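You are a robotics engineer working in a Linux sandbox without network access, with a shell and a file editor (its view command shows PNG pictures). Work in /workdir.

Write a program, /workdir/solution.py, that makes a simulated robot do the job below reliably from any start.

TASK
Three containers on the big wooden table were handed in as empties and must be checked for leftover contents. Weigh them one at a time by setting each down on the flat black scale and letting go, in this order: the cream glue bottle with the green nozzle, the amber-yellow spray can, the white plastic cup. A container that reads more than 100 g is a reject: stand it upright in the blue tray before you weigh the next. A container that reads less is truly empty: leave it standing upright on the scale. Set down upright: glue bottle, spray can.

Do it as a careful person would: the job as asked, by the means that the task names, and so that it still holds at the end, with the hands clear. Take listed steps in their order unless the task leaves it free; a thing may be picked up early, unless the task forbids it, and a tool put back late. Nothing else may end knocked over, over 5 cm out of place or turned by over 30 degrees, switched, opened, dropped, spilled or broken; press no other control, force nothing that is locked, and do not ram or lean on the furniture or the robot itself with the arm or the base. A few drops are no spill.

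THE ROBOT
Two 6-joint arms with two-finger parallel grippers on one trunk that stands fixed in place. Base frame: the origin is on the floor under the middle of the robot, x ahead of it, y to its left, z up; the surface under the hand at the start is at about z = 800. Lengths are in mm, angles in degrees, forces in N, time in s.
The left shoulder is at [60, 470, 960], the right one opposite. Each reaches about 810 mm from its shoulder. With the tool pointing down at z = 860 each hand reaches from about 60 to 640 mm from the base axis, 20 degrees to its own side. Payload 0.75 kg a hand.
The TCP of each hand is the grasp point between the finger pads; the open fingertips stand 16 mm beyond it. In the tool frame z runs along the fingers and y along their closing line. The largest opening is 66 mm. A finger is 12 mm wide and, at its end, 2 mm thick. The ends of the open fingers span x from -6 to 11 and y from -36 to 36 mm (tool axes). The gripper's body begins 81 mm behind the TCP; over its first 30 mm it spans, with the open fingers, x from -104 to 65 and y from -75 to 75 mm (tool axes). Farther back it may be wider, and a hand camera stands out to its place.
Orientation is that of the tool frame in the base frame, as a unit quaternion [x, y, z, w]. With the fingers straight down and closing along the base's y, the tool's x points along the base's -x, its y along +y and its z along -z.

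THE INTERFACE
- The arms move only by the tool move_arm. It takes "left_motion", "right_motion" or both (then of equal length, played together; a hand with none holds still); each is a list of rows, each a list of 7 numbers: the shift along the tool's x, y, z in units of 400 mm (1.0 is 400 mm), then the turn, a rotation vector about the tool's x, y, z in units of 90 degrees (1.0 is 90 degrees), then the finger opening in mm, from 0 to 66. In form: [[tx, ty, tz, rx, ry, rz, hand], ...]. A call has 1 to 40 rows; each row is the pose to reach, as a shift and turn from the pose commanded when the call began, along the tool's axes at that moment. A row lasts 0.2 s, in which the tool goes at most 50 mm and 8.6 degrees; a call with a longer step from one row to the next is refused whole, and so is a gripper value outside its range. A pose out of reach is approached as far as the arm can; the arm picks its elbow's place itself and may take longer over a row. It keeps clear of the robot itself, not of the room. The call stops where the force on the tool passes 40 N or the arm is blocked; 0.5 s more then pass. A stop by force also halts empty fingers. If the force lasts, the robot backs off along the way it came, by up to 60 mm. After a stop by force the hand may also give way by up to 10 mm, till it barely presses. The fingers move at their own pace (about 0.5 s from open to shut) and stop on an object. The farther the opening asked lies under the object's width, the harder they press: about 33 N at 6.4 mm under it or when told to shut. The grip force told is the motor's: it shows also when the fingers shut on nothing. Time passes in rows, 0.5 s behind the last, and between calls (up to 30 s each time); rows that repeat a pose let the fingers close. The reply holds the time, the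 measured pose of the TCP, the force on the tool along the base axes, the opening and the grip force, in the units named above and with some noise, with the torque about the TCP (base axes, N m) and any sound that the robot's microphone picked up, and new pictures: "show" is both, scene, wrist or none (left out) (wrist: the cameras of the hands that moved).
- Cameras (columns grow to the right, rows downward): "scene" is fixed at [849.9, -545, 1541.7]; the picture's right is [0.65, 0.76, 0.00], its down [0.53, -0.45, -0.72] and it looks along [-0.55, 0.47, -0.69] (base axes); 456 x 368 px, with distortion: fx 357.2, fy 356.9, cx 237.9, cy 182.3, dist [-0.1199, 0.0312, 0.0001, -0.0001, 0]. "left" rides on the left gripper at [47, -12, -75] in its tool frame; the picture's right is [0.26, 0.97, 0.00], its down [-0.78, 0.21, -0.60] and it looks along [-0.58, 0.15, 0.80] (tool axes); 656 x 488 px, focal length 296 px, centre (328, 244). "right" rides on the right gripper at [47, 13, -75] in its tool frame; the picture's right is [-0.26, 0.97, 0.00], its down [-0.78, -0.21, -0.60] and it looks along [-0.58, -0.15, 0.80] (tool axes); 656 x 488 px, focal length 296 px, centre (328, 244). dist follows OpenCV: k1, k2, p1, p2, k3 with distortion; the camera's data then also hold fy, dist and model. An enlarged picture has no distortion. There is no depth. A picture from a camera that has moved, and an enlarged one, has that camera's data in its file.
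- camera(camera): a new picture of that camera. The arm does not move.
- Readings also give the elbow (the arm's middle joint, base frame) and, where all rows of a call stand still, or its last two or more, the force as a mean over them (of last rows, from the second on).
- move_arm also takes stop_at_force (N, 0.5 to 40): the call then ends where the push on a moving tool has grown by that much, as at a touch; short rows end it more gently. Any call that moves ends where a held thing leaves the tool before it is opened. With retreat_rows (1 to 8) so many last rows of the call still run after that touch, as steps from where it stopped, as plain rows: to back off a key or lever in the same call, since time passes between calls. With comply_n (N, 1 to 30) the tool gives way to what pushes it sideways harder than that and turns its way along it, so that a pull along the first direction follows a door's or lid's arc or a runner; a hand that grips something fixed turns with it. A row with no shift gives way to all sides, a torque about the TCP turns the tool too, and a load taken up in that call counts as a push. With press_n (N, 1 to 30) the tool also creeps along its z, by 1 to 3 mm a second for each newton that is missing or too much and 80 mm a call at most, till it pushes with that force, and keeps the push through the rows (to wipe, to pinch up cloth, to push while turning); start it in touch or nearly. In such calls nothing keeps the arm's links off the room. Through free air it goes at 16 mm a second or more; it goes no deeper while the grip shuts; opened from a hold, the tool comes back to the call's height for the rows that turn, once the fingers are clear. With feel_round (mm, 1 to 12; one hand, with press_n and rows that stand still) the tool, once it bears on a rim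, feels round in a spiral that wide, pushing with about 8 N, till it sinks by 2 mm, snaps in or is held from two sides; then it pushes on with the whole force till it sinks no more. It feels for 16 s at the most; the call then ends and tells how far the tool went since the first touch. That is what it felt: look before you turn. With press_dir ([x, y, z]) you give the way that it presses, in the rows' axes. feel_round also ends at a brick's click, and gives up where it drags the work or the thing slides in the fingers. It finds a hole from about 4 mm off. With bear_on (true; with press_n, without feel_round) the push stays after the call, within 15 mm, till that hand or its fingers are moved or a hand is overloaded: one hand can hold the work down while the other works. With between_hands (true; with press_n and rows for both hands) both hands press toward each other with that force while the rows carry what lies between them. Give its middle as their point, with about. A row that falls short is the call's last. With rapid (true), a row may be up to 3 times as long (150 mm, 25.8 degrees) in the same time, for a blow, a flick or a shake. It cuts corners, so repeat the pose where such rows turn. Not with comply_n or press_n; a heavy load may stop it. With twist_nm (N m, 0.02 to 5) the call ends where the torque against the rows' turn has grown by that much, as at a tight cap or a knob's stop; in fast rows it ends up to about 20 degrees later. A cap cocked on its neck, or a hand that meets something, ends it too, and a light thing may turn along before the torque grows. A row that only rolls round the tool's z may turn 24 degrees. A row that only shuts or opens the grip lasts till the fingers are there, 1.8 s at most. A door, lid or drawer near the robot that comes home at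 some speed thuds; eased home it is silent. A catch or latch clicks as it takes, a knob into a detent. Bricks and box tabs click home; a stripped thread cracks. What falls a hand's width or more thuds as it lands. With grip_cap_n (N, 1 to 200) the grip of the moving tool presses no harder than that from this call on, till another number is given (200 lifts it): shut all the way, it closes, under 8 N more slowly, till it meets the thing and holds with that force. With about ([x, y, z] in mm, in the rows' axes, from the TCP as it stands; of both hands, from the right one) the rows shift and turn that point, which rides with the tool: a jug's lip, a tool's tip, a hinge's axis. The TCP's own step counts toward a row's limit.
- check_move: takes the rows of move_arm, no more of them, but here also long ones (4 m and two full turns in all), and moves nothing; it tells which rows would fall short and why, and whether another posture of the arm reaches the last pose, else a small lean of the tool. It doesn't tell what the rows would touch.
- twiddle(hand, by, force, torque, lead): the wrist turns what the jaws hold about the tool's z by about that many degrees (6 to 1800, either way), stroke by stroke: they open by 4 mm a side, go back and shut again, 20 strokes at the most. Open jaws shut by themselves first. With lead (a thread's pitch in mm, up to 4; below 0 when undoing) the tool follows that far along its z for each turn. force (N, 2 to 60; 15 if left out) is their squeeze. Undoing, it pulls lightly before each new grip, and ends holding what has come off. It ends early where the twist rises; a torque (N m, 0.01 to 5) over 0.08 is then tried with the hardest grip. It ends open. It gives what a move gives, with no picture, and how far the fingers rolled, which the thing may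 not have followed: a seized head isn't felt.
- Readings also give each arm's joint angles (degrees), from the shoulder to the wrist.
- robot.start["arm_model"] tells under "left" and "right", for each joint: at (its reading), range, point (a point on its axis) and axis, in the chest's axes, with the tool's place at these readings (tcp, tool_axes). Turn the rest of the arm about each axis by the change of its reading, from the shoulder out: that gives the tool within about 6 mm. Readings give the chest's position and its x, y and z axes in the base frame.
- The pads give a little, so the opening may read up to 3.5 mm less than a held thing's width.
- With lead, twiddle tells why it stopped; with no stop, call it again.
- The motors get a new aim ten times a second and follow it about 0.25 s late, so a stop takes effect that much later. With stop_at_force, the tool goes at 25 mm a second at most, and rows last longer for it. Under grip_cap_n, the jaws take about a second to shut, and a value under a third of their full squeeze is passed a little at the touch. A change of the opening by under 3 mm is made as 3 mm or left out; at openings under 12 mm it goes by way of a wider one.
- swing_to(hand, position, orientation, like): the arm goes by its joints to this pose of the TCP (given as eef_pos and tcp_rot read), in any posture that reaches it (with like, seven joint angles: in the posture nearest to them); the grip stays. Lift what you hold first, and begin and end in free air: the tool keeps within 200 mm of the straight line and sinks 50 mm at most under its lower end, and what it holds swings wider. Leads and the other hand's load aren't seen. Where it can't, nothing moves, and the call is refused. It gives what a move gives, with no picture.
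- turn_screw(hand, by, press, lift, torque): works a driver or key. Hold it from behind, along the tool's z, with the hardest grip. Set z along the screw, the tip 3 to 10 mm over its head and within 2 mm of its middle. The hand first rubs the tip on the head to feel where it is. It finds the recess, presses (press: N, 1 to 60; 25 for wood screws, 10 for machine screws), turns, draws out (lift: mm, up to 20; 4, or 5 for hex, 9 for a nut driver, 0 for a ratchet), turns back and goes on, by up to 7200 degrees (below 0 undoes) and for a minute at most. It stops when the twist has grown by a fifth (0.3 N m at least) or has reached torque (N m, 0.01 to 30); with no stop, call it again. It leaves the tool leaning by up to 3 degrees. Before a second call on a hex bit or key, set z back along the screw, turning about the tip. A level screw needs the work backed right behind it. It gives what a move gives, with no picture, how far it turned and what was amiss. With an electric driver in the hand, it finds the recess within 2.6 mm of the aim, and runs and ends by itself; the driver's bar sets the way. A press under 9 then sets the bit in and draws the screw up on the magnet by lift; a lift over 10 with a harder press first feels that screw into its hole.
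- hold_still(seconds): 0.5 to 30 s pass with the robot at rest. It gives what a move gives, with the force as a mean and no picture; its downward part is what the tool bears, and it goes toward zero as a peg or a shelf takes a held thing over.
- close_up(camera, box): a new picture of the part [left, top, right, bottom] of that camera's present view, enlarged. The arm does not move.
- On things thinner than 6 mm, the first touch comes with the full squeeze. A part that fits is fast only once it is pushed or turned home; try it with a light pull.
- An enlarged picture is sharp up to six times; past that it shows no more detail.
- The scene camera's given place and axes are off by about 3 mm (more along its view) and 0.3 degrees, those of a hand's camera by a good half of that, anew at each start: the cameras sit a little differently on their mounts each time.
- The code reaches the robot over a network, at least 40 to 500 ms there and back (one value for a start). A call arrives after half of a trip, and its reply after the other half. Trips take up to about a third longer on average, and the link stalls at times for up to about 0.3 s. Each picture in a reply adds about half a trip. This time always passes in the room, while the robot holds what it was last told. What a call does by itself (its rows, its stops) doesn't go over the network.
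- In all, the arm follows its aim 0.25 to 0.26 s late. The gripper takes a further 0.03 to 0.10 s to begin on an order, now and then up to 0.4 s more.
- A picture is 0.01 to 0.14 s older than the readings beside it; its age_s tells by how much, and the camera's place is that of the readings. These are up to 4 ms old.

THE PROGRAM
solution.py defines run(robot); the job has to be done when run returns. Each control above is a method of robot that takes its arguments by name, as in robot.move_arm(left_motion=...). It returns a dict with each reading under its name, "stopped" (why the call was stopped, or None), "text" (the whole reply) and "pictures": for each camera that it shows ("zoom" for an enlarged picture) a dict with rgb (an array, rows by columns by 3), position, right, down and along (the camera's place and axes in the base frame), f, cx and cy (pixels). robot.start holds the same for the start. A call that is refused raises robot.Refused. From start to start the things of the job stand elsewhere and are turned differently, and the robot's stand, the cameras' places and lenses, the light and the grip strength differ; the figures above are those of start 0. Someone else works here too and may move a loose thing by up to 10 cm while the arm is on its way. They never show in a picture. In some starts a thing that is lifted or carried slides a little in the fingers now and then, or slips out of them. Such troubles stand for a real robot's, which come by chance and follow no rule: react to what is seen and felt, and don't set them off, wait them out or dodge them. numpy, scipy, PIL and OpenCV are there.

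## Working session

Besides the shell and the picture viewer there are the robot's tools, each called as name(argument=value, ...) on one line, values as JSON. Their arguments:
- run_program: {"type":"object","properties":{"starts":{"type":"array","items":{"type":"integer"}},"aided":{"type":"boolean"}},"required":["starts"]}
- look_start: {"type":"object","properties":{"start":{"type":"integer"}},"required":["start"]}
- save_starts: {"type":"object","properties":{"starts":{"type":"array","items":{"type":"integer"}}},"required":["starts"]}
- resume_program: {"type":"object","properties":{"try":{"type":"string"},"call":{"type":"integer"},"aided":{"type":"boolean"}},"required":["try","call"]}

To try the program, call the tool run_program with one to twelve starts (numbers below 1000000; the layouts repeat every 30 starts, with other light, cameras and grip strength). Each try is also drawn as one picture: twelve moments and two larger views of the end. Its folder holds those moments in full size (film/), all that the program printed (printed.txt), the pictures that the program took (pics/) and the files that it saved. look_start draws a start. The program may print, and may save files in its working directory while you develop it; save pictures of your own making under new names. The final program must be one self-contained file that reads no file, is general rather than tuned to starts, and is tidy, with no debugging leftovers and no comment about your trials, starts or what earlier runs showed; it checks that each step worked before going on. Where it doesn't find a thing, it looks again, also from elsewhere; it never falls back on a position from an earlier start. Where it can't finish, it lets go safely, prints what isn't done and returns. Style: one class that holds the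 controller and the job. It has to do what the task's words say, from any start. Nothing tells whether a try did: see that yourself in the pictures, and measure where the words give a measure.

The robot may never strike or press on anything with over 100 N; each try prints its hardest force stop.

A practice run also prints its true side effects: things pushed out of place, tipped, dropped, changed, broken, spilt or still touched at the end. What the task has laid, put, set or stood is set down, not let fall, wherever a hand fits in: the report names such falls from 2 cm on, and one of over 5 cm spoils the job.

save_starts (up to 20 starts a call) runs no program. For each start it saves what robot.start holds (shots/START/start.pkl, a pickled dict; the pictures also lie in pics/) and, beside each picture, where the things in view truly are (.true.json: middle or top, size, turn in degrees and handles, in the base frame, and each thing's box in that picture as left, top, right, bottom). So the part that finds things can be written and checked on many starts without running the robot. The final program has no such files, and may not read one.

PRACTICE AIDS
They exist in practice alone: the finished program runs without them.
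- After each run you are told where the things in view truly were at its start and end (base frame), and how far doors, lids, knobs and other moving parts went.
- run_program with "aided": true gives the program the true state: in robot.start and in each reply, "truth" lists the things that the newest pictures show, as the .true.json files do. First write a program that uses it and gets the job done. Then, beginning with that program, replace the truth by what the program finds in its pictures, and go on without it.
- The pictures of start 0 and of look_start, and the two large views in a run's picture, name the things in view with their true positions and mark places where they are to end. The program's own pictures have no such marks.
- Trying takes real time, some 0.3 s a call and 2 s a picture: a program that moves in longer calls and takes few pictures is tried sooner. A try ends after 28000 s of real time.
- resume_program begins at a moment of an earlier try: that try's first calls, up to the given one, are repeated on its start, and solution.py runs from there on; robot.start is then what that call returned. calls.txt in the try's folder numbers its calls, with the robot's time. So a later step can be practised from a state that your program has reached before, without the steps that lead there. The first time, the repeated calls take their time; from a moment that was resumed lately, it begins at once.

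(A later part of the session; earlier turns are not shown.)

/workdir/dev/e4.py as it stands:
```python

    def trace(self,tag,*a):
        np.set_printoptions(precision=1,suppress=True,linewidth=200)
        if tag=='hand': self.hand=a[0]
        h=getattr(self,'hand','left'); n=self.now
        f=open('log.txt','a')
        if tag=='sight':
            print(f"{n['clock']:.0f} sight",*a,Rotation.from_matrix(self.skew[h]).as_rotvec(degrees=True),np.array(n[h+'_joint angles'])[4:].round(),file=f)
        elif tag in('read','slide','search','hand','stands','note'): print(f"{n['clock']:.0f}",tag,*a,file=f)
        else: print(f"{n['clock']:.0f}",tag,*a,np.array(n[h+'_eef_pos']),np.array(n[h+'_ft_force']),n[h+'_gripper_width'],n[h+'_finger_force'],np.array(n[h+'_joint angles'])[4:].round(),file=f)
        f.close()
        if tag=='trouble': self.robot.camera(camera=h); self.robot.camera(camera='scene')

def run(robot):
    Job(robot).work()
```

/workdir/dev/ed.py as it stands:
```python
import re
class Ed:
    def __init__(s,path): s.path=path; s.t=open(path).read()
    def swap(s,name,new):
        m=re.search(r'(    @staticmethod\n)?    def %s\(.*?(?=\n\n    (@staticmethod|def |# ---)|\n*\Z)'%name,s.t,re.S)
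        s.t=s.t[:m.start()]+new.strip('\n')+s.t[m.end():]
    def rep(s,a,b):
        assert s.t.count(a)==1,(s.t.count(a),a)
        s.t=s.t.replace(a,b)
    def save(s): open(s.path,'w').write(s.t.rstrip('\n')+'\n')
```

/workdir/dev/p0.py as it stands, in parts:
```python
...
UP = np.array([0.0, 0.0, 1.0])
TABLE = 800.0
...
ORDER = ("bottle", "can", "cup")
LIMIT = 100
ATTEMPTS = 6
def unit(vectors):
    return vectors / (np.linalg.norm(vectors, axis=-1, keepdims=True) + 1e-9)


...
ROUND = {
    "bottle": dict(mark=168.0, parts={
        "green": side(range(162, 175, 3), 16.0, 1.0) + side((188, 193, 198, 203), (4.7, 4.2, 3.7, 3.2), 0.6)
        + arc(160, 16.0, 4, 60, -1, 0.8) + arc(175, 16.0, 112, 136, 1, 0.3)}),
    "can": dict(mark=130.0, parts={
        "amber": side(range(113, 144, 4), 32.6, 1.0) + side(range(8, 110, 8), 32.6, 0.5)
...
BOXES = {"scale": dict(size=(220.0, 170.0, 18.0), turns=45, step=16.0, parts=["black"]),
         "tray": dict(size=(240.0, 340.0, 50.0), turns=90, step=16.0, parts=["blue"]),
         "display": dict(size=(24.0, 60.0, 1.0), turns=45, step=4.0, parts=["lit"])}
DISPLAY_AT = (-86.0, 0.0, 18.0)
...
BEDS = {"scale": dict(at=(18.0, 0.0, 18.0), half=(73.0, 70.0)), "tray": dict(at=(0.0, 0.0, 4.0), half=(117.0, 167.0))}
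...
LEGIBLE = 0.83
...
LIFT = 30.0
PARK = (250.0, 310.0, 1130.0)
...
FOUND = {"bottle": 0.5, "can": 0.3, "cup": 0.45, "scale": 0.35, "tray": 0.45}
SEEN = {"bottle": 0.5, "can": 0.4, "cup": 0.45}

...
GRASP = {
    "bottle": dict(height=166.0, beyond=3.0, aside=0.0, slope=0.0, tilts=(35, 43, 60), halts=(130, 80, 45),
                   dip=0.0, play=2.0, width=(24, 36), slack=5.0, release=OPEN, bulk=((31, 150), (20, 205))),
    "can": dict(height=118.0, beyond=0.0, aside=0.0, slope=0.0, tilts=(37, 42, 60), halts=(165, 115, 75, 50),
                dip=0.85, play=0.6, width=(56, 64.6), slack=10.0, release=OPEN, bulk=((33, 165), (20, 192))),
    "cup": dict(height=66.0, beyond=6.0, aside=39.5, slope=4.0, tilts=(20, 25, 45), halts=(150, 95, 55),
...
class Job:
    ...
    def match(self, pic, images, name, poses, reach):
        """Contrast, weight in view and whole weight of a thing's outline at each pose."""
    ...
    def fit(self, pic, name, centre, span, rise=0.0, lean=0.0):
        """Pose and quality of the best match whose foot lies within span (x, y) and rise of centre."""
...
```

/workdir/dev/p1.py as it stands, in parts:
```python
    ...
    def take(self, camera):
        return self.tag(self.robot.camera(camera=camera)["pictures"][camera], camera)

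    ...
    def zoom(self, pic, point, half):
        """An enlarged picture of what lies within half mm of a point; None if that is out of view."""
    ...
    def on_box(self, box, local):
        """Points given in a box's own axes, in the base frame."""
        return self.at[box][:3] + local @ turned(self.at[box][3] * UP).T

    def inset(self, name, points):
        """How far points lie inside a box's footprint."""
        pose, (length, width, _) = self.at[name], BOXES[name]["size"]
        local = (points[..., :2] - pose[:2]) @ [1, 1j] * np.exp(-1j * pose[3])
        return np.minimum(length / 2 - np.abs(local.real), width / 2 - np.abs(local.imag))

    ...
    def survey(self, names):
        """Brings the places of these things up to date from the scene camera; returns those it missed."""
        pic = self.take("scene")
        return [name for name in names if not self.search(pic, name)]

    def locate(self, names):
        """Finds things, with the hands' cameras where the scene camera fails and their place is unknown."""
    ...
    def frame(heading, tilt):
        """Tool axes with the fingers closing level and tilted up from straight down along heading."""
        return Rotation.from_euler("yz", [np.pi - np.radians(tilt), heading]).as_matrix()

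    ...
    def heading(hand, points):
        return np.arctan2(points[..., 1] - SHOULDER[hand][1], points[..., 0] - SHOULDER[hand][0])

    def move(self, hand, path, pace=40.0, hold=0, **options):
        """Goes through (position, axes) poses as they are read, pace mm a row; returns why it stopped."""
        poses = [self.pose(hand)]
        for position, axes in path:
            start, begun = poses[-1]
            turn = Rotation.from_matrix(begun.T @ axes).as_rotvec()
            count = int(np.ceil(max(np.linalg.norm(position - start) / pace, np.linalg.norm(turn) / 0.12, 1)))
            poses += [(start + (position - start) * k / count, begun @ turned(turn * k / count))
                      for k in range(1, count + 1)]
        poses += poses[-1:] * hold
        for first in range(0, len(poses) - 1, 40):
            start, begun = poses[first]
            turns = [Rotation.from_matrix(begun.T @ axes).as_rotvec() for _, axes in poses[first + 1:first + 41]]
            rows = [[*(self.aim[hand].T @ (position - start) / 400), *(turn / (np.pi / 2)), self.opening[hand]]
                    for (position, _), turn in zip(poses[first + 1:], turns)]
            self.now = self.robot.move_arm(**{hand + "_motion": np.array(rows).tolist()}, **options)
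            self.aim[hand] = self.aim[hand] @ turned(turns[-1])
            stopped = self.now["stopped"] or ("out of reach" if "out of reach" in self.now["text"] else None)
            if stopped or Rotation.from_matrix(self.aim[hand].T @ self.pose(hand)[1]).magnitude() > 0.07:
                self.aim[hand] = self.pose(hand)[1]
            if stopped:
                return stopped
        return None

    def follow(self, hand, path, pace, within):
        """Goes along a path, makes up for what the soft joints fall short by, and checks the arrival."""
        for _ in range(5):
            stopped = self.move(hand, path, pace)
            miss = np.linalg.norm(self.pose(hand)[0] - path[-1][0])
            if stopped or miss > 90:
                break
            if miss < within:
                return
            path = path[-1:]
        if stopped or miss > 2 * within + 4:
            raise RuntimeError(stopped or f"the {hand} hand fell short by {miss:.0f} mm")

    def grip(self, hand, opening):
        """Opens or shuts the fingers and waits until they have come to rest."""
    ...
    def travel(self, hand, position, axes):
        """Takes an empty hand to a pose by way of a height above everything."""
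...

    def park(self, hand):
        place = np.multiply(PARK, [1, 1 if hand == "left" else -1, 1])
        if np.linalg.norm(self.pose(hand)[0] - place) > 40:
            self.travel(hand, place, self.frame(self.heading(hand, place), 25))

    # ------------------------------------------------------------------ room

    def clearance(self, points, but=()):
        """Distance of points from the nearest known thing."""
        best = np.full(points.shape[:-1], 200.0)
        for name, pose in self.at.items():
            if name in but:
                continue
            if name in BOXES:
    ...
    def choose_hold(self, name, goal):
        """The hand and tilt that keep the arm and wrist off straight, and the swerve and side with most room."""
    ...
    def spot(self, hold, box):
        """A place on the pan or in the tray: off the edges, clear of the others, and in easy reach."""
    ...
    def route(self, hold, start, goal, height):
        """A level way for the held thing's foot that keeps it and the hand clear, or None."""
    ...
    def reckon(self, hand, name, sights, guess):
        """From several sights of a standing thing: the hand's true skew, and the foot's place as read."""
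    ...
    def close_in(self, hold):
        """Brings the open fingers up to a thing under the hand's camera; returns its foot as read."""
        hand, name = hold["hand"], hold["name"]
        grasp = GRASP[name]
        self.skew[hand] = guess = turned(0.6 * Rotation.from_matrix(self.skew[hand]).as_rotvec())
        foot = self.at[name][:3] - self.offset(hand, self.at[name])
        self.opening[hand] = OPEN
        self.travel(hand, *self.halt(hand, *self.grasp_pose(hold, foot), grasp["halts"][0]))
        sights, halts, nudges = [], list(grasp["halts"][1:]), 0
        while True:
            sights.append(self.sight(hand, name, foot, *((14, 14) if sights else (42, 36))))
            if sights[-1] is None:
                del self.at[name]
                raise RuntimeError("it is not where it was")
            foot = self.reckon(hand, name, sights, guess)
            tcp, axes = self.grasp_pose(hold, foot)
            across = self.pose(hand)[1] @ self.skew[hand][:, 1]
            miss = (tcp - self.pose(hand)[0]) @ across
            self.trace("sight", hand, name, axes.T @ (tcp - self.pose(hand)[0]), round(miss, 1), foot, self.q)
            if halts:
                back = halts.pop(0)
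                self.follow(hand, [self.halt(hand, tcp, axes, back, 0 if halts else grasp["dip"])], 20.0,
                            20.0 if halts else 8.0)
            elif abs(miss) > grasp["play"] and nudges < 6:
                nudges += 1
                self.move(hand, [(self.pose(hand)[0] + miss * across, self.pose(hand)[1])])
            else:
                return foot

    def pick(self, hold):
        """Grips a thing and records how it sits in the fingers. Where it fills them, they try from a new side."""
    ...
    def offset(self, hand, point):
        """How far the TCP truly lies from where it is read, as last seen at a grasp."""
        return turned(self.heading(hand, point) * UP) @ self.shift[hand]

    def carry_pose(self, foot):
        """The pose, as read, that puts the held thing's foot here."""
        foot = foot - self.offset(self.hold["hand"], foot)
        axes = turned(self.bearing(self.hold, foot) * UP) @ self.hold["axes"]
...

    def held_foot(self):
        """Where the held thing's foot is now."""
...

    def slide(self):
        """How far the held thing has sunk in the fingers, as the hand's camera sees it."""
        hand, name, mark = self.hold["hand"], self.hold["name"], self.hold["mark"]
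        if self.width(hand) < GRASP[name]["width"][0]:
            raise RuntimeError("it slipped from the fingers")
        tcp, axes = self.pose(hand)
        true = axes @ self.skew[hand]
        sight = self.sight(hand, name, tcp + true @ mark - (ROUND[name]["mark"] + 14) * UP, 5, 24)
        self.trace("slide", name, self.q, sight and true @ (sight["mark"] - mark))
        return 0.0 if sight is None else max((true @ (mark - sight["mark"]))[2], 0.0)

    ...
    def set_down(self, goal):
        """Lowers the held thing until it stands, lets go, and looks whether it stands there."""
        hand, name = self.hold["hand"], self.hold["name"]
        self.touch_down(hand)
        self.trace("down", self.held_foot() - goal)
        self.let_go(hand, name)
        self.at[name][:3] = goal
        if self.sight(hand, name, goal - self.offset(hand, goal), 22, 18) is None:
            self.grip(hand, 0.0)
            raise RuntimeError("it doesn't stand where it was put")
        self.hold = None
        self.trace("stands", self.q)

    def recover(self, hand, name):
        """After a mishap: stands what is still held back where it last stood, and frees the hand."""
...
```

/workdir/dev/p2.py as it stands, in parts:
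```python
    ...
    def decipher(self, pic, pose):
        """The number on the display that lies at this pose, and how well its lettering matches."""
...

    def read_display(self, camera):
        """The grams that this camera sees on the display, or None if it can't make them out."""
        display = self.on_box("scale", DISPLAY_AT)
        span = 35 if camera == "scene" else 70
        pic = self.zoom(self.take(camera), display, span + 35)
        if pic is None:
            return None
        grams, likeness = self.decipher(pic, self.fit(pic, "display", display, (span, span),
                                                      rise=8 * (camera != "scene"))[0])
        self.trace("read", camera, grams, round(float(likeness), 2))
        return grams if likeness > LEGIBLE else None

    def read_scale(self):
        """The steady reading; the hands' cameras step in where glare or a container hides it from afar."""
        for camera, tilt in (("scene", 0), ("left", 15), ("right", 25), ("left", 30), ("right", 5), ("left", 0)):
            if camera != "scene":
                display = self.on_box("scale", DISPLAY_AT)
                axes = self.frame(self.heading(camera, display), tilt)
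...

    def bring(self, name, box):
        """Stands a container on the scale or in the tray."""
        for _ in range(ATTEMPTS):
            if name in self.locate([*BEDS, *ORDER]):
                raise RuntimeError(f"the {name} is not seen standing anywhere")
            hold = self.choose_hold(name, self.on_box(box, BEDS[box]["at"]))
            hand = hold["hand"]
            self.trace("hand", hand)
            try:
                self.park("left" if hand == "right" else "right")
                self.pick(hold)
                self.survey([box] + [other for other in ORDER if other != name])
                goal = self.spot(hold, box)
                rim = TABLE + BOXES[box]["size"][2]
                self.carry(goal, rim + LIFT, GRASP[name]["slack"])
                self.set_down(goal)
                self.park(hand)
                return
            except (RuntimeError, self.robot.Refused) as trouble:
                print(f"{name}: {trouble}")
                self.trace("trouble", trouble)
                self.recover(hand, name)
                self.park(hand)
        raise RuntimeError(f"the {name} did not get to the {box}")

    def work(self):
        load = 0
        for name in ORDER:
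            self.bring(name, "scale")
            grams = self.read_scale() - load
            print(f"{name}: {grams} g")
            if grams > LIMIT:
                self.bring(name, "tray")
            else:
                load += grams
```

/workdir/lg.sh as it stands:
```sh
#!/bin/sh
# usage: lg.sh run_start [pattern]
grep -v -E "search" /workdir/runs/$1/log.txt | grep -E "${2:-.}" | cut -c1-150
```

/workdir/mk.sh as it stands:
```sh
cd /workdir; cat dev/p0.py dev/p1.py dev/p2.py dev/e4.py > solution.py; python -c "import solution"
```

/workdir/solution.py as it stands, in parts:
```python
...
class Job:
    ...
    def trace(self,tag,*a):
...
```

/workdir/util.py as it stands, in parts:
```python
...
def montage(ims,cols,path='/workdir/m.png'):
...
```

```bash
cd /workdir && for s in 6 7 10 14; do echo == $s; sed 's/\.0//g' runs/015_start$s/out.txt; done
```

```text
== 6
0 64.2 dz 5 (178, [523, 310, 888], 0) (-173, [527, 308, 888], 0) (-173, [527, 308, 888], 0)
1 63.5 dz 6 (-173, [527, 308, 888], 0) (-173, [527, 308, 888], 0) (-172, [527, 307, 888], 0)
2 63.5 dz -1 (-172, [527, 307, 888], 0) (-171, [527, 307, 888], 0) (-172, [527, 306, 888], 0)
3 63.6 dz 6 (-172, [527, 306, 888], 0) (-166, [527, 306, 888], 0) (-169, [525, 308, 888], 0)
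4 63.5 dz 0 (-169, [525, 308, 888], 0) (-166, [527, 309, 888], 0) (-167, [526, 310, 888], 0)
5 63.8 dz 4 (-167, [526, 310, 888], 0) (-165, [527, 309, 888], 0) (-166, [527, 311, 888], 0)
6 63.6 dz 8 (-166, [527, 311, 888], 0) (-156, [527, 313, 888], 0) (-159, [526, 316, 888], 0)
7 64 dz 6 (-159, [526, 316, 888], 0) (-152, [528, 318, 888], 1) (-154, [526, 320, 888], 0)
8 63.8 dz 3 (-154, [526, 320, 888], 0) (-148, [528, 321, 888], 0) (-152, [526, 323, 888], 0)
9 63.5 dz 2 (-152, [526, 323, 888], 0) (-148, [528, 324, 888], 0) (-148, [527, 325, 888], 0)
== 7
0 stopped in row 3 (left hand): the force on the tool passed its limit at 40 N (the readings are from after the stop); the commanded pose is now the measured one None None
== 10
0 64.2 dz 11 (108, [538, 255, 888], 0) (113, [540, 254, 888], 0) (112, [540, 251, 888], 0)
1 63.6 dz 9 (112, [540, 251, 888], 0) (119, [544, 250, 888], 0) (119, [544, 249, 888], 0)
2 64 dz 7 (119, [544, 249, 888], 0) (119, [544, 249, 888], 0) (122, [543, 249, 888], 0)
3 65.5 dz 10 (122, [543, 249, 888], 0) (115, [546, 246, 888], 0) (115, [537, 250, 888], 0)
4 64.4 dz 8 (115, [537, 250, 888], 0) (105, [542, 247, 888], 0) (101, [542, 250, 888], 0)
5 63.6 dz 12 (101, [542, 250, 888], 0) (101, [542, 250, 888], 0) (101, [543, 250, 888], 0)
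6 65.4 dz 9 (101, [543, 250, 888], 0) (87, [550, 247, 888], 0) (86, [550, 248, 888], 0)
7 65.5 dz 6 (86, [550, 248, 888], 0) (92, [557, 247, 888], 0) (91, [558, 248, 888], 0)
8 65.2 dz 9 (91, [558, 248, 888], 0) (94, [562, 249, 888], 0) (93, [562, 250, 888], 0)
9 stopped in row 2 (left hand): the force on the tool passed its limit at 40 N (the readings are from after the stop); the commanded pose is now the measured one None None
== 14
0 64.5 dz 5 (169, [443, 383, 888], 0) (-179, [450, 381, 888], 0) (-179, [450, 381, 888], 0)
1 65.1 dz 2 (-179, [450, 381, 888], 0) (178, [462, 376, 888], 1) (178, [458, 375, 888], 0)
2 63.9 dz 3 (178, [458, 375, 888], 0) (-170, [465, 375, 888], 0) (-165, [463, 374, 888], 0)
3 63.3 dz 7 (-165, [463, 374, 888], 0) (-164, [463, 374, 888], 0) (-164, [463, 374, 888], 0)
4 63.3 dz 7 (-164, [463, 374, 888], 0) (-162, [464, 374, 888], 0) (-162, [465, 376, 888], 0)
5 63.3 dz 4 (-162, [465, 376, 888], 0) (-156, [468, 376, 888], 0) (-158, [467, 377, 888], 0)
6 63.9 dz 4 (-158, [467, 377, 888], 0) (-158, [467, 377, 888], 0) (-159, [467, 379, 888], 0)
7 63.6 dz 6 (-159, [467, 379, 888], 0) (-152, [471, 379, 888], 0) (-152, [471, 381, 888], 0)
8 63.6 dz 6 (-152, [471, 381, 888], 0) (-150, [472, 381, 888], 0) (-150, [472, 382, 888], 0)
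9 63.6 dz 3 (-150, [472, 382, 888], 0) (-141, [478, 384, 888], 0) (-139, [478, 384, 888], 0)
```

```bash
cd /workdir && sh mk.sh; ./lg.sh 014_start17 | awk '/cup/{f=1} f' | cut -c1-150 | head -16; grep -E "search .* cup" runs/014_start17/log.txt | tail -4; ls runs/014_start8/pics | grep zoom.png | tr '\n' ' '; ls runs/014_start17/pics | grep png | tail -24 | tr '\n' ' '
```

```text
286 sight left cup [  9.    8.5 151.8] 12.6 [294.8 -89.8 803.5] 0.84 [ 0.9 -0.  -1.7] [ 10.  25. -10.]
288 sight left cup [-25.3 -49.   78.5] -19.9 [243.6 -90.9 826.2] 0.47 [19.5 -2.3 15.1] [ 13.  19. -13.]
290 sight left cup [-10.5 -12.7  57.7] 4.3 [ 257.9 -103.9  828.3] 0.53 [14.7 -6.2 10.3] [ 13.  21. -16.]
292 sight left cup [-10.2 -13.   59.1] 4.7 [ 259.1 -106.5  827.7] 0.53 [14.6 -6.8 11.3] [ 13.  21. -17.]
294 sight left cup [ -9.7 -15.3  60. ] 2.1 [ 261.5 -108.8  826.7] 0.55 [14.  -6.9 11. ] [ 14.  21. -18.]
298 in 43 0 [-0.5  0.7  0.6] [ 301.8 -113.   892.1] [-7.4 18.6  1.4] 66.1 0.0 [  9.  22. -11.]
301 grip [ 301.5 -114.9  893. ] [-5.6  9.7  2.8] 0.0 26.2 [ 10.  22. -12.]
301 trouble the grip missed [ 301.5 -114.9  893. ] [-5.6  9.7  2.8] 0.0 26.2 [ 10.  22. -12.]
310 hand right
314 sight right cup [ 12.4   1.  146.3] -1.1 [ 309.3 -171.1  799.8] 0.89 [-0.8 -0.4 -1.7] [-9. 39. 10.]
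316 sight right cup [-1.5  1.6 97.2] 0.1 [ 310.9 -169.5  799.5] 0.86 [-0.7 -0.8 -1.9] [-11.  27.  10.]
318 sight right cup [-8.   1.9 55. ] 1.1 [ 311.6 -168.6  798.3] 0.78 [-0.6 -1.  -1.8] [-14.  20.  14.]
321 in 33 0 [-0.7 -1.2 -0.8] [ 282.3 -141.   865.1] [ -6.7 -10.7   3.3] 66.1 0.0 [-22.  12.  22.]
324 grip [ 283.8 -140.3  865.9] [-4.9 -8.5  2.4] 5.3 32.8 [-23.  12.  23.]
328 slide cup 0.55 [0.1 5.6 1.8]
332 carried [-0.   5.1 45.5] [436.6   4.  929.6] [-13.3 -17.   -2.9] 5.3 33.0 [-4. 38.  0.]
235 search scene cup 0.56 [295.  -75.8 800.    0. ]
251 search scene cup 0.58 [292.5 -78.3 800.    0. ]
282 search scene cup 0.58 [296.7 -77.2 800.    0. ]
310 search scene cup 0.6 [ 307.4 -156.1  800.     0. ]
035_zoom.png 037_zoom.png 180_zoom.png 182_zoom.png 335_zoom.png 337_zoom.png 203_scene.png 206_right.png 208_right.png 221_right.png 223_scene.png 225_left.png 227_left.png 229_left.png 231_left.png 233_left.png 239_left.png 240_scene.png 245_scene.png 247_right.png 249_right.png 251_right.png 255_scene.png 258_right.png 260_right.png 269_right.png 271_scene.png 272_zoom.png 273_scene.png 274_zoom.png 
```

```bash
cd /workdir && python -c "
from util import *
ims=[np.array(Image.open(f'runs/014_start17/pics/{n}_left.png').convert('RGB')) for n in ['225','227']]
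z=np.array(Image.open('runs/014_start8/pics/180_zoom.png').convert('RGB')); print(z.shape)
ims.append(cv2.resize(z,(488,488)))
montage(ims,3)
"
```

```text
(373, 456, 3)
```

View /workdir/m.png

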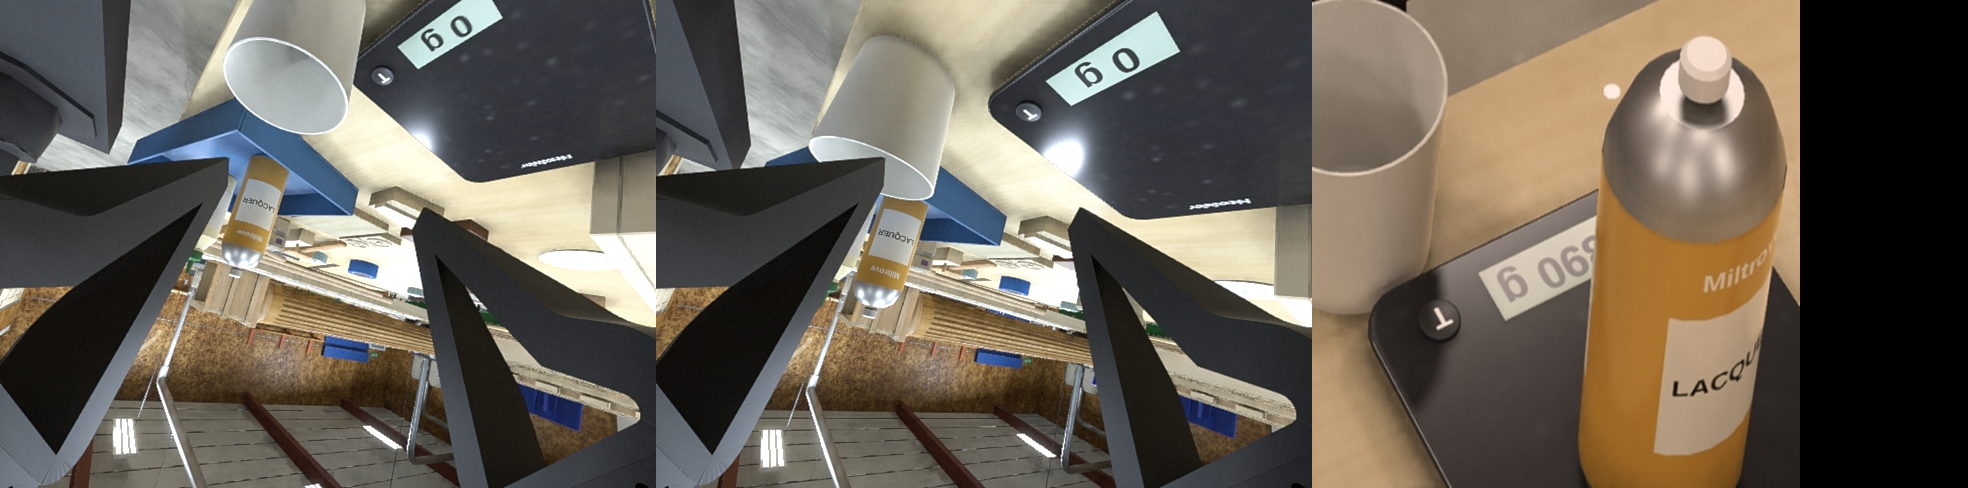

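```bash
cd /workdir && python - <<'EOF'
import glob,re,numpy as np
from collections import defaultdict
Q=defaultdict(list); J=defaultdict(list)
for f in sorted(glob.glob('runs/01[2-5]*/log.txt')):
    prev=None;k=0
    for l in open(f):
        m=re.match(r'\d+ sight \w+ (\w+) \[(.*?)\] (?:\S+ )?\[(.*?)\] (\d\.\d+) \[(.*?)\]',l)
        if m:
            foot=np.array(m[3].split(),float); back=float(m[2].split()[2])
            if back>125: k=0; prev=None
            Q[m[1],min(k,3)].append(float(m[4]))
            if prev is not None: J[m[1],min(k,3)].append(np.linalg.norm(foot-prev))
            prev=foot;k+=1
        m=re.match(r'\d+ (stands|slide) (\w+ )?(\d\.\d+)',l)
        if m: Q[m[1],m[2]].append(float(m[3]))
np.set_printoptions(precision=2,suppress=True)
for k in sorted(Q,key=str): print(k,len(Q[k]),np.sort(Q[k])[:5],np.median(Q[k]),np.sort(J[k])[-4:].round() if k in J else '')
EOF
```

```text
('bottle', 0) 30 [0.8  0.85 0.85 0.86 0.86] 0.915 
('bottle', 1) 30 [0.74 0.77 0.79 0.8  0.81] 0.89 [11. 11. 11. 19.]
('bottle', 2) 30 [0.67 0.69 0.71 0.72 0.76] 0.815 [4. 4. 5. 6.]
('bottle', 3) 4 [0.7  0.81 0.83 0.86] 0.8200000000000001 [0. 1. 2. 3.]
('can', 0) 72 [0.55 0.55 0.55 0.56 0.56] 0.63 
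('can', 1) 72 [0.56 0.56 0.57 0.57 0.58] 0.65 [12. 15. 15. 16.]
('can', 2) 71 [0.55 0.56 0.57 0.58 0.58] 0.65 [ 5.  6.  9. 14.]
('can', 3) 164 [0.51 0.52 0.53 0.53 0.56] 0.64 [ 7.  7.  8. 18.]
('cup', 0) 15 [0.79 0.83 0.84 0.85 0.86] 0.89 
('cup', 1) 15 [0.47 0.78 0.8  0.81 0.81] 0.83 [ 3.  3.  4. 56.]
('cup', 2) 15 [0.53 0.71 0.73 0.75 0.78] 0.81 [ 2.  3.  5. 19.]
('cup', 3) 2 [0.53 0.55] 0.54 [3. 3.]
('slide', 'bottle ') 56 [0.52 0.53 0.54 0.55 0.57] 0.66 
('slide', 'can ') 59 [0.34 0.34 0.38 0.4  0.4 ] 0.61 
('slide', 'cup ') 27 [0.29 0.29 0.3  0.31 0.31] 0.38 
('stands', None) 68 [0.44 0.51 0.52 0.53 0.53] 0.865 
```

```bash
cd /workdir && python - <<'EOF'
import sys; sys.path.insert(0,'dev')
from ed import Ed
e=Ed('dev/p0.py')
e.rep('SEEN = {"bottle": 0.5, "can": 0.4, "cup": 0.45}','SEEN = {"bottle": 0.55, "can": 0.45, "cup": 0.6}')
e.save()
e=Ed('dev/p1.py')
e.swap('sight','''
    def sight(self, hand, name, expected, span, rise, strict=1.0):
        """A thing's mark and upright in the tool's true axes, from the hand's camera; None if it isn't there."""
        tcp, axes = self.pose(hand)
        pose, quality = self.fit(self.take(hand), name, expected, (span, span), rise=rise,
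                                 lean=0.0 if name == "bottle" else 0.04)
        self.q = round(quality, 2)
        if quality < strict * SEEN[name] or np.any(np.abs(pose[:3] - expected) > np.add([span, span, rise], 14)):
            return None
        true = axes @ self.skew[hand]
        return dict(tcp=tcp, axes=axes, mark=true.T @ (pose[:3] + ROUND[name]["mark"] * UP - tcp),
                    up=None if name == "bottle" else true.T @ unit(np.array([*pose[4:6], 1.0])))
''')
e.rep('''            if sights[-1] is None:
                del self.at[name]
                raise RuntimeError("it is not where it was")
            foot = self.reckon(hand, name, sights, guess)
''','''            if sights[-1] is not None:
                foot = self.reckon(hand, name, sights, guess)
            if sights[-1] is None or Rotation.from_matrix(self.skew[hand]).magnitude() > 0.2:
                self.skew[hand] = guess
                del self.at[name]
                raise RuntimeError("it is not where it was")
''')
e.rep('(ROUND[name]["mark"] + 14) * UP, 5, 24)','(ROUND[name]["mark"] + 18) * UP, 5, 28, strict=0.75)')
e.rep('goal - self.offset(hand, goal), 22, 18) is None','goal - self.offset(hand, goal), 22, 18, strict=0.8) is None')
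e.swap('follow','''
    def follow(self, hand, path, pace, within):
        """Goes along a path, makes up for what the soft joints fall short by, and checks the arrival."""
        for _ in range(5):
            stopped = self.move(hand, path, pace)
            if stopped:
                raise RuntimeError(stopped)
            misses = [np.linalg.norm(self.pose(hand)[0] - position) for position, _ in path]
            if misses[-1] < within:
                return
            path = path[np.argmin(misses):] if misses[-1] > 50 else path[-1:]
        if misses[-1] > 2 * within + 4:
            raise RuntimeError(f"the {hand} hand fell short by {misses[-1]:.0f} mm")
''')
e.rep('''            stopped = self.now["stopped"] or ("out of reach" if "out of reach" in self.now["text"] else None)
            if stopped or Rotation.from_matrix(self.aim[hand].T @ self.pose(hand)[1]).magnitude() > 0.07:
                self.aim[hand] = self.pose(hand)[1]
            if stopped:
                return stopped
        return None
''','''            ended = self.now["stopped"] or "out of reach" in self.now["text"]
            if ended or Rotation.from_matrix(self.aim[hand].T @ self.pose(hand)[1]).magnitude() > 0.07:
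                self.aim[hand] = self.pose(hand)[1]
            if ended:
                break
        return self.now["stopped"]
''')
e.swap('park','''
    def park(self, hand):
        """Takes an empty hand up and out of the way."""
        place = np.multiply(PARK, [1, 1 if hand == "left" else -1, 1])
        for _ in range(3):
            try:
                if np.linalg.norm(self.pose(hand)[0] - place) > 40:
                    self.travel(hand, place, self.frame(self.heading(hand, place), 25))
                return
            except RuntimeError as trouble:
                print(f"{hand} hand: {trouble}")
        raise RuntimeError(f"the {hand} hand can't be taken out of the way")
''')
e.swap('carry','''
    def carry(self, box):
        """Takes the held thing, just high enough, to a free spot on the pan or in the tray; returns the spot."""
        hand, name = self.hold["hand"], self.hold["name"]
        height = TABLE + BOXES[box]["size"][2] + LIFT
        self.survey([box] + [other for other in ORDER if other != name])
        for _ in range(3):
            goal, start, bed = self.spot(self.hold, box), self.held_foot(), self.at[box]
            way = self.route(self.hold, start, goal, max(height, self.at[name][2] + LIFT))
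            if way is None:
                way = np.array([[*place[:2], TABLE + 235] for place in (start, goal)])
            self.follow(hand, [self.carry_pose(way[0])], 12.0, 5.0)
            if self.slide() > GRASP[name]["slack"]:
                raise RuntimeError("it slid in the fingers")
            self.follow(hand, [self.carry_pose(foot) for foot in way[1:]], 25.0, 30.0)
            self.trace("carried", self.held_foot() - goal)
            self.survey([box])
            if np.linalg.norm(self.at[box][:2] - bed[:2]) < 20:
                self.at[box] = bed
                break
        self.follow(hand, [self.carry_pose(goal + (12 + self.slide()) * UP)], 12.0, 4.0)
        return goal
''')
e.save()
e=Ed('dev/p2.py')
e.swap('read_display','''
    def read_display(self, camera):
        """The grams that this camera sees on the display, or None if it is partly hidden or not legible."""
        display = self.on_box("scale", DISPLAY_AT)
        span = 35 if camera == "scene" else 70
        pic = self.take(camera)
        line = self.on_box("scale", DISPLAY_AT + np.linspace(-28, 28, 8)[:, None] * [0, 1, 0])
        rays = line + np.arange(0, 300, 5.0)[:, None, None] * unit(pic["position"] - line)
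        pic = self.zoom(pic, display, span + 35) if self.clearance(rays, BOXES).min() > 6 else None
        if pic is None:
            self.trace("read", camera, "hidden")
            return None
        grams, likeness = self.decipher(pic, self.fit(pic, "display", display, (span, span),
                                                      rise=8 * (camera != "scene"))[0])
        self.trace("read", camera, grams, round(float(likeness), 2))
        return grams if likeness > LEGIBLE else None
''')
e.swap('bring','''
    def bring(self, name, box):
        """Stands a container on the scale or in the tray."""
        for _ in range(ATTEMPTS):
            for missing in set(self.locate([*BEDS, *ORDER])) & {name, *BEDS}:
                raise RuntimeError(f"the {missing} is not seen standing anywhere")
            hold = self.choose_hold(name, self.on_box(box, BEDS[box]["at"]))
            hand = hold["hand"]
            self.trace("hand", hand)
            self.park("left" if hand == "right" else "right")
            try:
                self.pick(hold)
                self.set_down(self.carry(box))
                return
            except (RuntimeError, self.robot.Refused) as trouble:
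                print(f"{name}: {trouble}")
                self.trace("trouble", trouble)
                self.recover(hand, name)
            finally:
                self.park(hand)
        raise RuntimeError(f"the {name} did not get to the {box}")

    def weigh(self, name, load):
        """Stands a container on the scale and returns the grams that it adds to the load there."""
        for _ in range(3):
            self.bring(name, "scale")
            grams = self.read_scale() - load
            if grams > 2:
                return grams
        raise RuntimeError(f"the scale doesn't show the weight of the {name}")
''')
e.swap('work','''
    def work(self):
        """Weighs and sorts the containers in their order, then checks that all still stand where they belong."""
        sorted_to, load = {}, 0
        try:
            for name in ORDER:
                grams = self.weigh(name, load)
                print(f"{name}: {grams} g")
                if grams > LIMIT:
                    self.bring(name, "tray")
                else:
                    load += grams
                sorted_to[name] = "tray" if grams > LIMIT else "scale"
            self.survey([*BEDS, *ORDER])
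            for name, box in list(sorted_to.items()):
                if self.inset(box, self.at[name]) < 25:
                    del sorted_to[name]
                    self.bring(name, box)
                    sorted_to[name] = box
            print("Done:", ", ".join(f"{name} stands on the {box}" for name, box in sorted_to.items()))
        except (RuntimeError, self.robot.Refused) as trouble:
            print(f"Not done: {', '.join(name for name in ORDER if name not in sorted_to)} ({trouble})")
''')
e.save()
EOF
sh mk.sh; python -m pyflakes solution.py 2>/dev/null | head
```

```text
(no output)
```

run_program(starts=[8,17,23,26,29,21,25,32])

```text
start 8: the program ran to its end; ended at 356 s after 200 calls; force stops 0; side effects: none; picture: runs/016_start8/film.png
truly, at the start (base frame, mm): glue bottle middle [362.0, 210.0, 902.0], turned 27.0 degrees; parts scale pan top [468.0, -25.0, 818.0], turned -90.0 degrees; picking tray top [385.0, -408.0, 804.0], turned -82.0 degrees; lacquer spray can middle [501.0, 203.0, 888.0], turned 102.0 degrees; mixing cup middle [298.0, -90.0, 840.0], turned -90.0 degrees; lacquer spray can nozzle middle [501.0, 203.0, 985.0], slid to -0.0 (shut 0.0, open 5.0); parts scale tare button middle [364.0, -80.0, 819.0], slid to -0.0 (shut 0.0, open 2.0); parts scale middle [450.0, -25.0, 809.0], turned -90.0 degrees; picking tray middle [385.0, -408.0, 825.0], turned -82.0 degrees; poplar keystone middle [600.0, -250.0, 815.0], turned -85.0 degrees
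truly, at the end (base frame, mm): glue bottle middle [355.0, -510.0, 906.0], turned -43.0 degrees; parts scale pan top [468.0, -25.0, 818.0], turned -90.0 degrees; picking tray top [385.0, -408.0, 804.0], turned -82.0 degrees; lacquer spray can middle [371.0, -348.0, 892.0], turned 23.0 degrees; mixing cup middle [458.0, -3.0, 858.0], turned -62.0 degrees; lacquer spray can nozzle middle [371.0, -348.0, 989.0], slid to -0.0 (shut 0.0, open 5.0); picking tray middle [385.0, -408.0, 825.0], turned -82.0 degrees; parts scale tare button middle [364.0, -80.0, 819.0], slid to -0.0 (shut 0.0, open 2.0)
truly, parts that move: lacquer spray can nozzle slides from 0 (shut) to 5 (open) mm: -0 at the start, -0 to -0 on the way, -0 at the end; parts scale tare button slides from 0 (shut) to 2 (open) mm: -0 at the start, -0 to -0 on the way, -0 at the end; cordless driver direction switch slides from 0 (shut) to 12 (open) mm: 0 at the start, 0 to 0 on the way, 0 at the end; doweled stile left dowel slides from 0 (shut) to 14 (open) mm: 0 at the start, 0 to 0 on the way, 0 at the end; cordless driver switch slides from 0 (shut) to 12 (open) mm: 0 at the start, 0 to 0 on the way, 0 at the end
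bottle: 420 g
can: 390 g
cup: 25 g
Done: bottle stands on the tray, can stands on the tray, cup stands on the scale

start 17: the program ran to its end; ended at 262 s after 178 calls; force stops 0; side effects: none; picture: runs/016_start17/film.png
truly, at the start (base frame, mm): glue bottle middle [366.0, 151.0, 902.0], turned -99.0 degrees; parts scale pan top [468.0, -25.0, 818.0], turned -90.0 degrees; picking tray top [371.0, -424.0, 804.0], turned 74.0 degrees; lacquer spray can middle [493.0, 213.0, 888.0], turned -132.0 degrees; mixing cup middle [298.0, -90.0, 840.0], turned -90.0 degrees; lacquer spray can nozzle middle [493.0, 213.0, 985.0], slid to -0.0 (shut 0.0, open 5.0); parts scale tare button middle [364.0, -80.0, 819.0], slid to -0.0 (shut 0.0, open 2.0); parts scale middle [450.0, -25.0, 809.0], turned -90.0 degrees; picking tray middle [371.0, -424.0, 825.0], turned 74.0 degrees; poplar keystone middle [600.0, -250.0, 815.0], turned -85.0 degrees; rough poplar panel middle [620.0, -460.0, 809.0], turned -88.0 degrees; walnut test board middle [730.0, -260.0, 811.0], turned -87.0 degrees
truly, at the end (base frame, mm): glue bottle middle [358.0, -523.0, 906.0], turned -170.0 degrees; parts scale pan top [468.0, -25.0, 818.0], turned -90.0 degrees; picking tray top [371.0, -424.0, 804.0], turned 74.0 degrees; lacquer spray can middle [397.0, -348.0, 892.0], turned -165.0 degrees; mixing cup middle [470.0, -16.0, 858.0], turned -55.0 degrees; lacquer spray can nozzle middle [397.0, -348.0, 989.0], slid to -0.0 (shut 0.0, open 5.0); picking tray middle [371.0, -424.0, 825.0], turned 74.0 degrees; parts scale tare button middle [364.0, -80.0, 819.0], slid to -0.0 (shut 0.0, open 2.0)
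truly, parts that move: lacquer spray can nozzle slides from 0 (shut) to 5 (open) mm: -0 at the start, -0 to -0 on the way, -0 at the end; parts scale tare button slides from 0 (shut) to 2 (open) mm: -0 at the start, -0 to -0 on the way, -0 at the end; cordless driver switch slides from 0 (shut) to 12 (open) mm: 0 at the start, 0 to 0 on the way, 0 at the end; cordless driver direction switch slides from 0 (shut) to 12 (open) mm: 0 at the start, 0 to 0 on the way, 0 at the end; cordless driver bit turns from 0 (shut) to 360 (open) degrees: 0 at the start, 0 to 0 on the way, 0 at the end
bottle: 420 g
can: 390 g
cup: 25 g
Done: bottle stands on the tray, can stands on the tray, cup stands on the scale

start 23: the program ran to its end; ended at 258 s after 191 calls; force stops 0; side effects: none; picture: runs/016_start23/film.png
truly, at the start (base frame, mm): glue bottle middle [339.0, 173.0, 902.0], turned -154.0 degrees; parts scale pan top [468.0, 25.0, 818.0], turned -90.0 degrees; picking tray top [362.0, -298.0, 804.0], turned 85.0 degrees; lacquer spray can middle [507.0, 308.0, 888.0], turned 91.0 degrees; mixing cup middle [298.0, -40.0, 840.0], turned -90.0 degrees; parts scale tare button middle [364.0, -30.0, 819.0], slid to -0.0 (shut 0.0, open 2.0); parts scale middle [450.0, 25.0, 809.0], turned -90.0 degrees; picking tray middle [362.0, -298.0, 825.0], turned 85.0 degrees; lacquer spray can nozzle middle [507.0, 308.0, 985.0], slid to -0.0 (shut 0.0, open 5.0); poplar keystone middle [600.0, -200.0, 815.0], turned -85.0 degrees
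truly, at the end (base frame, mm): glue bottle middle [417.0, -393.0, 906.0], turned 147.0 degrees; parts scale pan top [468.0, 25.0, 818.0], turned -90.0 degrees; picking tray top [362.0, -298.0, 804.0], turned 85.0 degrees; lacquer spray can middle [330.0, -320.0, 892.0], turned 3.0 degrees; mixing cup middle [455.0, 36.0, 858.0], turned -64.0 degrees; lacquer spray can nozzle middle [330.0, -320.0, 989.0], slid to -0.0 (shut 0.0, open 5.0); picking tray middle [362.0, -298.0, 825.0], turned 85.0 degrees; parts scale tare button middle [364.0, -30.0, 819.0], slid to -0.0 (shut 0.0, open 2.0)
truly, parts that move: parts scale tare button slides from 0 (shut) to 2 (open) mm: -0 at the start, -0 to -0 on the way, -0 at the end; lacquer spray can nozzle slides from 0 (shut) to 5 (open) mm: -0 at the start, -0 to -0 on the way, -0 at the end; doweled stile left dowel slides from 0 (shut) to 14 (open) mm: 0 at the start, 0 to 0 on the way, 0 at the end; cordless driver direction switch slides from 0 (shut) to 12 (open) mm: 0 at the start, 0 to 0 on the way, 0 at the end; cordless driver switch slides from 0 (shut) to 12 (open) mm: 0 at the start, 0 to 0 on the way, 0 at the end
bottle: 420 g
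can: 390 g
cup: 25 g
Done: bottle stands on the tray, can stands on the tray, cup stands on the scale

start 26: the program ran to its end; ended at 207 s after 160 calls; force stops 0; side effects: none; picture: runs/016_start26/film.png
truly, at the start (base frame, mm): glue bottle middle [392.0, 168.0, 902.0], turned 108.0 degrees; parts scale pan top [518.0, 25.0, 818.0], turned -90.0 degrees; picking tray top [414.0, -317.0, 804.0], turned -78.0 degrees; lacquer spray can middle [414.0, 275.0, 888.0], turned 69.0 degrees; mixing cup middle [348.0, -40.0, 840.0], turned -90.0 degrees; lacquer spray can nozzle middle [414.0, 275.0, 985.0], slid to -0.0 (shut 0.0, open 5.0); parts scale tare button middle [414.0, -30.0, 819.0], slid to -0.0 (shut 0.0, open 2.0); picking tray middle [414.0, -317.0, 825.0], turned -78.0 degrees; parts scale middle [500.0, 25.0, 809.0], turned -90.0 degrees; poplar keystone middle [650.0, -200.0, 815.0], turned -85.0 degrees
truly, at the end (base frame, mm): glue bottle middle [392.0, -406.0, 906.0], turned 50.0 degrees; parts scale pan top [518.0, 25.0, 818.0], turned -90.0 degrees; picking tray top [414.0, -317.0, 804.0], turned -78.0 degrees; lacquer spray can middle [427.0, -228.0, 892.0], turned 14.0 degrees; mixing cup middle [511.0, 22.0, 858.0], turned -58.0 degrees; lacquer spray can nozzle middle [427.0, -228.0, 989.0], slid to -0.0 (shut 0.0, open 5.0); picking tray middle [414.0, -317.0, 825.0], turned -78.0 degrees
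truly, parts that move: lacquer spray can nozzle slides from 0 (shut) to 5 (open) mm: -0 at the start, -0 to -0 on the way, -0 at the end; parts scale tare button slides from 0 (shut) to 2 (open) mm: -0 at the start, -0 to -0 on the way, -0 at the end; doweled stile left dowel slides from 0 (shut) to 14 (open) mm: 0 at the start, 0 to 0 on the way, 0 at the end; cordless driver switch slides from 0 (shut) to 12 (open) mm: 0 at the start, 0 to 0 on the way, 0 at the end
bottle: 420 g
can: 390 g
cup: 25 g
Done: bottle stands on the tray, can stands on the tray, cup stands on the scale

start 29: the program ran to its end; ended at 231 s after 160 calls; force stops 0; side effects: none; picture: runs/016_start29/film.png
truly, at the start (base frame, mm): glue bottle middle [338.0, 215.0, 902.0], turned -115.0 degrees; parts scale pan top [468.0, -25.0, 818.0], turned -90.0 degrees; picking tray top [395.0, -375.0, 804.0], turned 95.0 degrees; lacquer spray can middle [452.0, 282.0, 888.0], turned -78.0 degrees; mixing cup middle [298.0, -90.0, 840.0], turned -90.0 degrees; parts scale tare button middle [364.0, -80.0, 819.0], slid to -0.0 (shut 0.0, open 2.0); parts scale middle [450.0, -25.0, 809.0], turned -90.0 degrees; lacquer spray can nozzle middle [452.0, 282.0, 985.0], slid to -0.0 (shut 0.0, open 5.0); picking tray middle [395.0, -375.0, 825.0], turned 95.0 degrees; poplar keystone middle [600.0, -250.0, 815.0], turned -85.0 degrees
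truly, at the end (base frame, mm): glue bottle middle [360.0, -469.0, 906.0], turned -175.0 degrees; parts scale pan top [468.0, -25.0, 818.0], turned -90.0 degrees; picking tray top [395.0, -375.0, 804.0], turned 95.0 degrees; lacquer spray can middle [393.0, -280.0, 892.0], turned -129.0 degrees; mixing cup middle [458.0, -1.0, 858.0], turned -79.0 degrees; lacquer spray can nozzle middle [393.0, -280.0, 989.0], slid to -0.0 (shut 0.0, open 5.0); picking tray middle [395.0, -375.0, 825.0], turned 95.0 degrees; parts scale tare button middle [364.0, -80.0, 819.0], slid to -0.0 (shut 0.0, open 2.0)
truly, parts that move: parts scale tare button slides from 0 (shut) to 2 (open) mm: -0 at the start, -0 to -0 on the way, -0 at the end; lacquer spray can nozzle slides from 0 (shut) to 5 (open) mm: -0 at the start, -0 to -0 on the way, -0 at the end; cordless driver direction switch slides from 0 (shut) to 12 (open) mm: 0 at the start, 0 to 0 on the way, 0 at the end; cordless driver switch slides from 0 (shut) to 12 (open) mm: 0 at the start, 0 to 0 on the way, 0 at the end; doweled stile left dowel slides from 0 (shut) to 14 (open) mm: 0 at the start, 0 to 0 on the way, 0 at the end
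bottle: 420 g
can: 390 g
cup: 25 g
Done: bottle stands on the tray, can stands on the tray, cup stands on the scale

start 21: the program ran to its end; ended at 244 s after 180 calls; force stops 0; side effects: none; picture: runs/016_start21/film.png
truly, at the start (base frame, mm): glue bottle middle [374.0, 243.0, 902.0], turned -140.0 degrees; parts scale pan top [518.0, 75.0, 818.0], turned -90.0 degrees; picking tray top [404.0, -259.0, 804.0], turned -95.0 degrees; lacquer spray can middle [518.0, 292.0, 888.0], turned 59.0 degrees; mixing cup middle [348.0, 10.0, 840.0], turned -90.0 degrees; lacquer spray can nozzle middle [518.0, 292.0, 985.0], slid to -0.0 (shut 0.0, open 5.0); picking tray middle [404.0, -259.0, 825.0], turned -95.0 degrees; parts scale tare button middle [414.0, 20.0, 819.0], slid to -0.0 (shut 0.0, open 2.0); parts scale middle [500.0, 75.0, 809.0], turned -90.0 degrees; poplar keystone middle [650.0, -150.0, 815.0], turned -85.0 degrees
truly, at the end (base frame, mm): glue bottle middle [428.0, -351.0, 906.0], turned 156.0 degrees; picking tray top [404.0, -259.0, 804.0], turned -95.0 degrees; lacquer spray can middle [440.0, -185.0, 892.0], turned -16.0 degrees; mixing cup middle [504.0, 72.0, 858.0], turned -70.0 degrees; lacquer spray can nozzle middle [440.0, -185.0, 989.0], slid to -0.0 (shut 0.0, open 5.0); picking tray middle [404.0, -259.0, 825.0], turned -95.0 degrees
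truly, parts that move: lacquer spray can nozzle slides from 0 (shut) to 5 (open) mm: -0 at the start, -0 to -0 on the way, -0 at the end; parts scale tare button slides from 0 (shut) to 2 (open) mm: -0 at the start, -0 to -0 on the way, -0 at the end; doweled stile left dowel slides from 0 (shut) to 14 (open) mm: 0 at the start, 0 to 0 on the way, 0 at the end; cordless driver switch slides from 0 (shut) to 12 (open) mm: 0 at the start, 0 to 0 on the way, 0 at the end
bottle: 420 g
can: 390 g
cup: 25 g
Done: bottle stands on the tray, can stands on the tray, cup stands on the scale

start 25: the program ran to its end; ended at 345 s after 268 calls; force stops 0; side effects: none; picture: runs/016_start25/film.png
truly, at the start (base frame, mm): glue bottle middle [422.0, 233.0, 902.0], turned -18.0 degrees; parts scale pan top [518.0, 25.0, 818.0], turned -90.0 degrees; picking tray top [409.0, -397.0, 804.0], turned 90.0 degrees; lacquer spray can middle [439.0, 334.0, 888.0], turned -53.0 degrees; mixing cup middle [348.0, -40.0, 840.0], turned -90.0 degrees; parts scale middle [500.0, 25.0, 809.0], turned -90.0 degrees; lacquer spray can nozzle middle [439.0, 334.0, 985.0], slid to -0.0 (shut 0.0, open 5.0); picking tray middle [409.0, -397.0, 825.0], turned 90.0 degrees; poplar keystone middle [650.0, -200.0, 815.0], turned -85.0 degrees
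truly, at the end (base frame, mm): glue bottle middle [378.0, -507.0, 906.0], turned -89.0 degrees; parts scale pan top [518.0, 25.0, 818.0], turned -90.0 degrees; picking tray top [409.0, -397.0, 804.0], turned 90.0 degrees; lacquer spray can middle [430.0, -375.0, 892.0], turned -155.0 degrees; mixing cup middle [502.0, 24.0, 858.0], turned -69.0 degrees; lacquer spray can nozzle middle [430.0, -375.0, 989.0], slid to -0.0 (shut 0.0, open 5.0); picking tray middle [409.0, -397.0, 825.0], turned 90.0 degrees
truly, parts that move: lacquer spray can nozzle slides from 0 (shut) to 5 (open) mm: -0 at the start, -0 to -0 on the way, -0 at the end; parts scale tare button slides from 0 (shut) to 2 (open) mm: -0 at the start, -0 to -0 on the way, -0 at the end; cordless driver switch slides from 0 (shut) to 12 (open) mm: 0 at the start, 0 to 0 on the way, 0 at the end; doweled stile left dowel slides from 0 (shut) to 14 (open) mm: 0 at the start, 0 to 0 on the way, 0 at the end; cordless driver direction switch slides from 0 (shut) to 12 (open) mm: 0 at the start, 0 to 0 on the way, 0 at the end; cordless driver bit turns from 0 (shut) to 360 (open) degrees: 0 at the start, 0 to 0 on the way, 0 at the end
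bottle: 420 g
can: 390 g
can: the grip missed
cup: 25 g
Done: bottle stands on the tray, can stands on the tray, cup stands on the scale

start 32: the program ran to its end; ended at 287 s after 176 calls; force stops 0; side effects: none; picture: runs/016_start32/film.png
truly, at the start (base frame, mm): glue bottle middle [338.0, 130.0, 902.0], turned -168.0 degrees; parts scale pan top [468.0, -25.0, 818.0], turned -90.0 degrees; picking tray top [354.0, -395.0, 804.0], turned 83.0 degrees; lacquer spray can middle [380.0, 243.0, 888.0], turned -132.0 degrees; mixing cup middle [298.0, -90.0, 840.0], turned -90.0 degrees; lacquer spray can nozzle middle [380.0, 243.0, 985.0], slid to -0.0 (shut 0.0, open 5.0); parts scale tare button middle [364.0, -80.0, 819.0], slid to -0.0 (shut 0.0, open 2.0); parts scale middle [450.0, -25.0, 809.0], turned -90.0 degrees; picking tray middle [354.0, -395.0, 825.0], turned 83.0 degrees
truly, at the end (base frame, mm): glue bottle middle [379.0, -481.0, 906.0], turned 113.0 degrees; parts scale pan top [468.0, -25.0, 818.0], turned -90.0 degrees; picking tray top [354.0, -395.0, 804.0], turned 83.0 degrees; lacquer spray can middle [371.0, -329.0, 892.0], turned -167.0 degrees; mixing cup middle [458.0, -10.0, 858.0], turned -96.0 degrees; lacquer spray can nozzle middle [371.0, -329.0, 989.0], slid to -0.0 (shut 0.0, open 5.0); picking tray middle [354.0, -395.0, 825.0], turned 83.0 degrees; parts scale tare button middle [364.0, -80.0, 819.0], slid to -0.0 (shut 0.0, open 2.0)
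truly, parts that move: lacquer spray can nozzle slides from 0 (shut) to 5 (open) mm: -0 at the start, -0 to -0 on the way, -0 at the end; parts scale tare button slides from 0 (shut) to 2 (open) mm: -0 at the start, -0 to -0 on the way, -0 at the end; cordless driver direction switch slides from 0 (shut) to 12 (open) mm: 0 at the start, 0 to 0 on the way, 0 at the end; doweled stile left dowel slides from 0 (shut) to 14 (open) mm: 0 at the start, 0 to 0 on the way, 0 at the end; cordless driver switch slides from 0 (shut) to 12 (open) mm: 0 at the start, 0 to 0 on the way, 0 at the end
bottle: 420 g
can: 390 g
cup: 25 g
Done: bottle stands on the tray, can stands on the tray, cup stands on the scale
```

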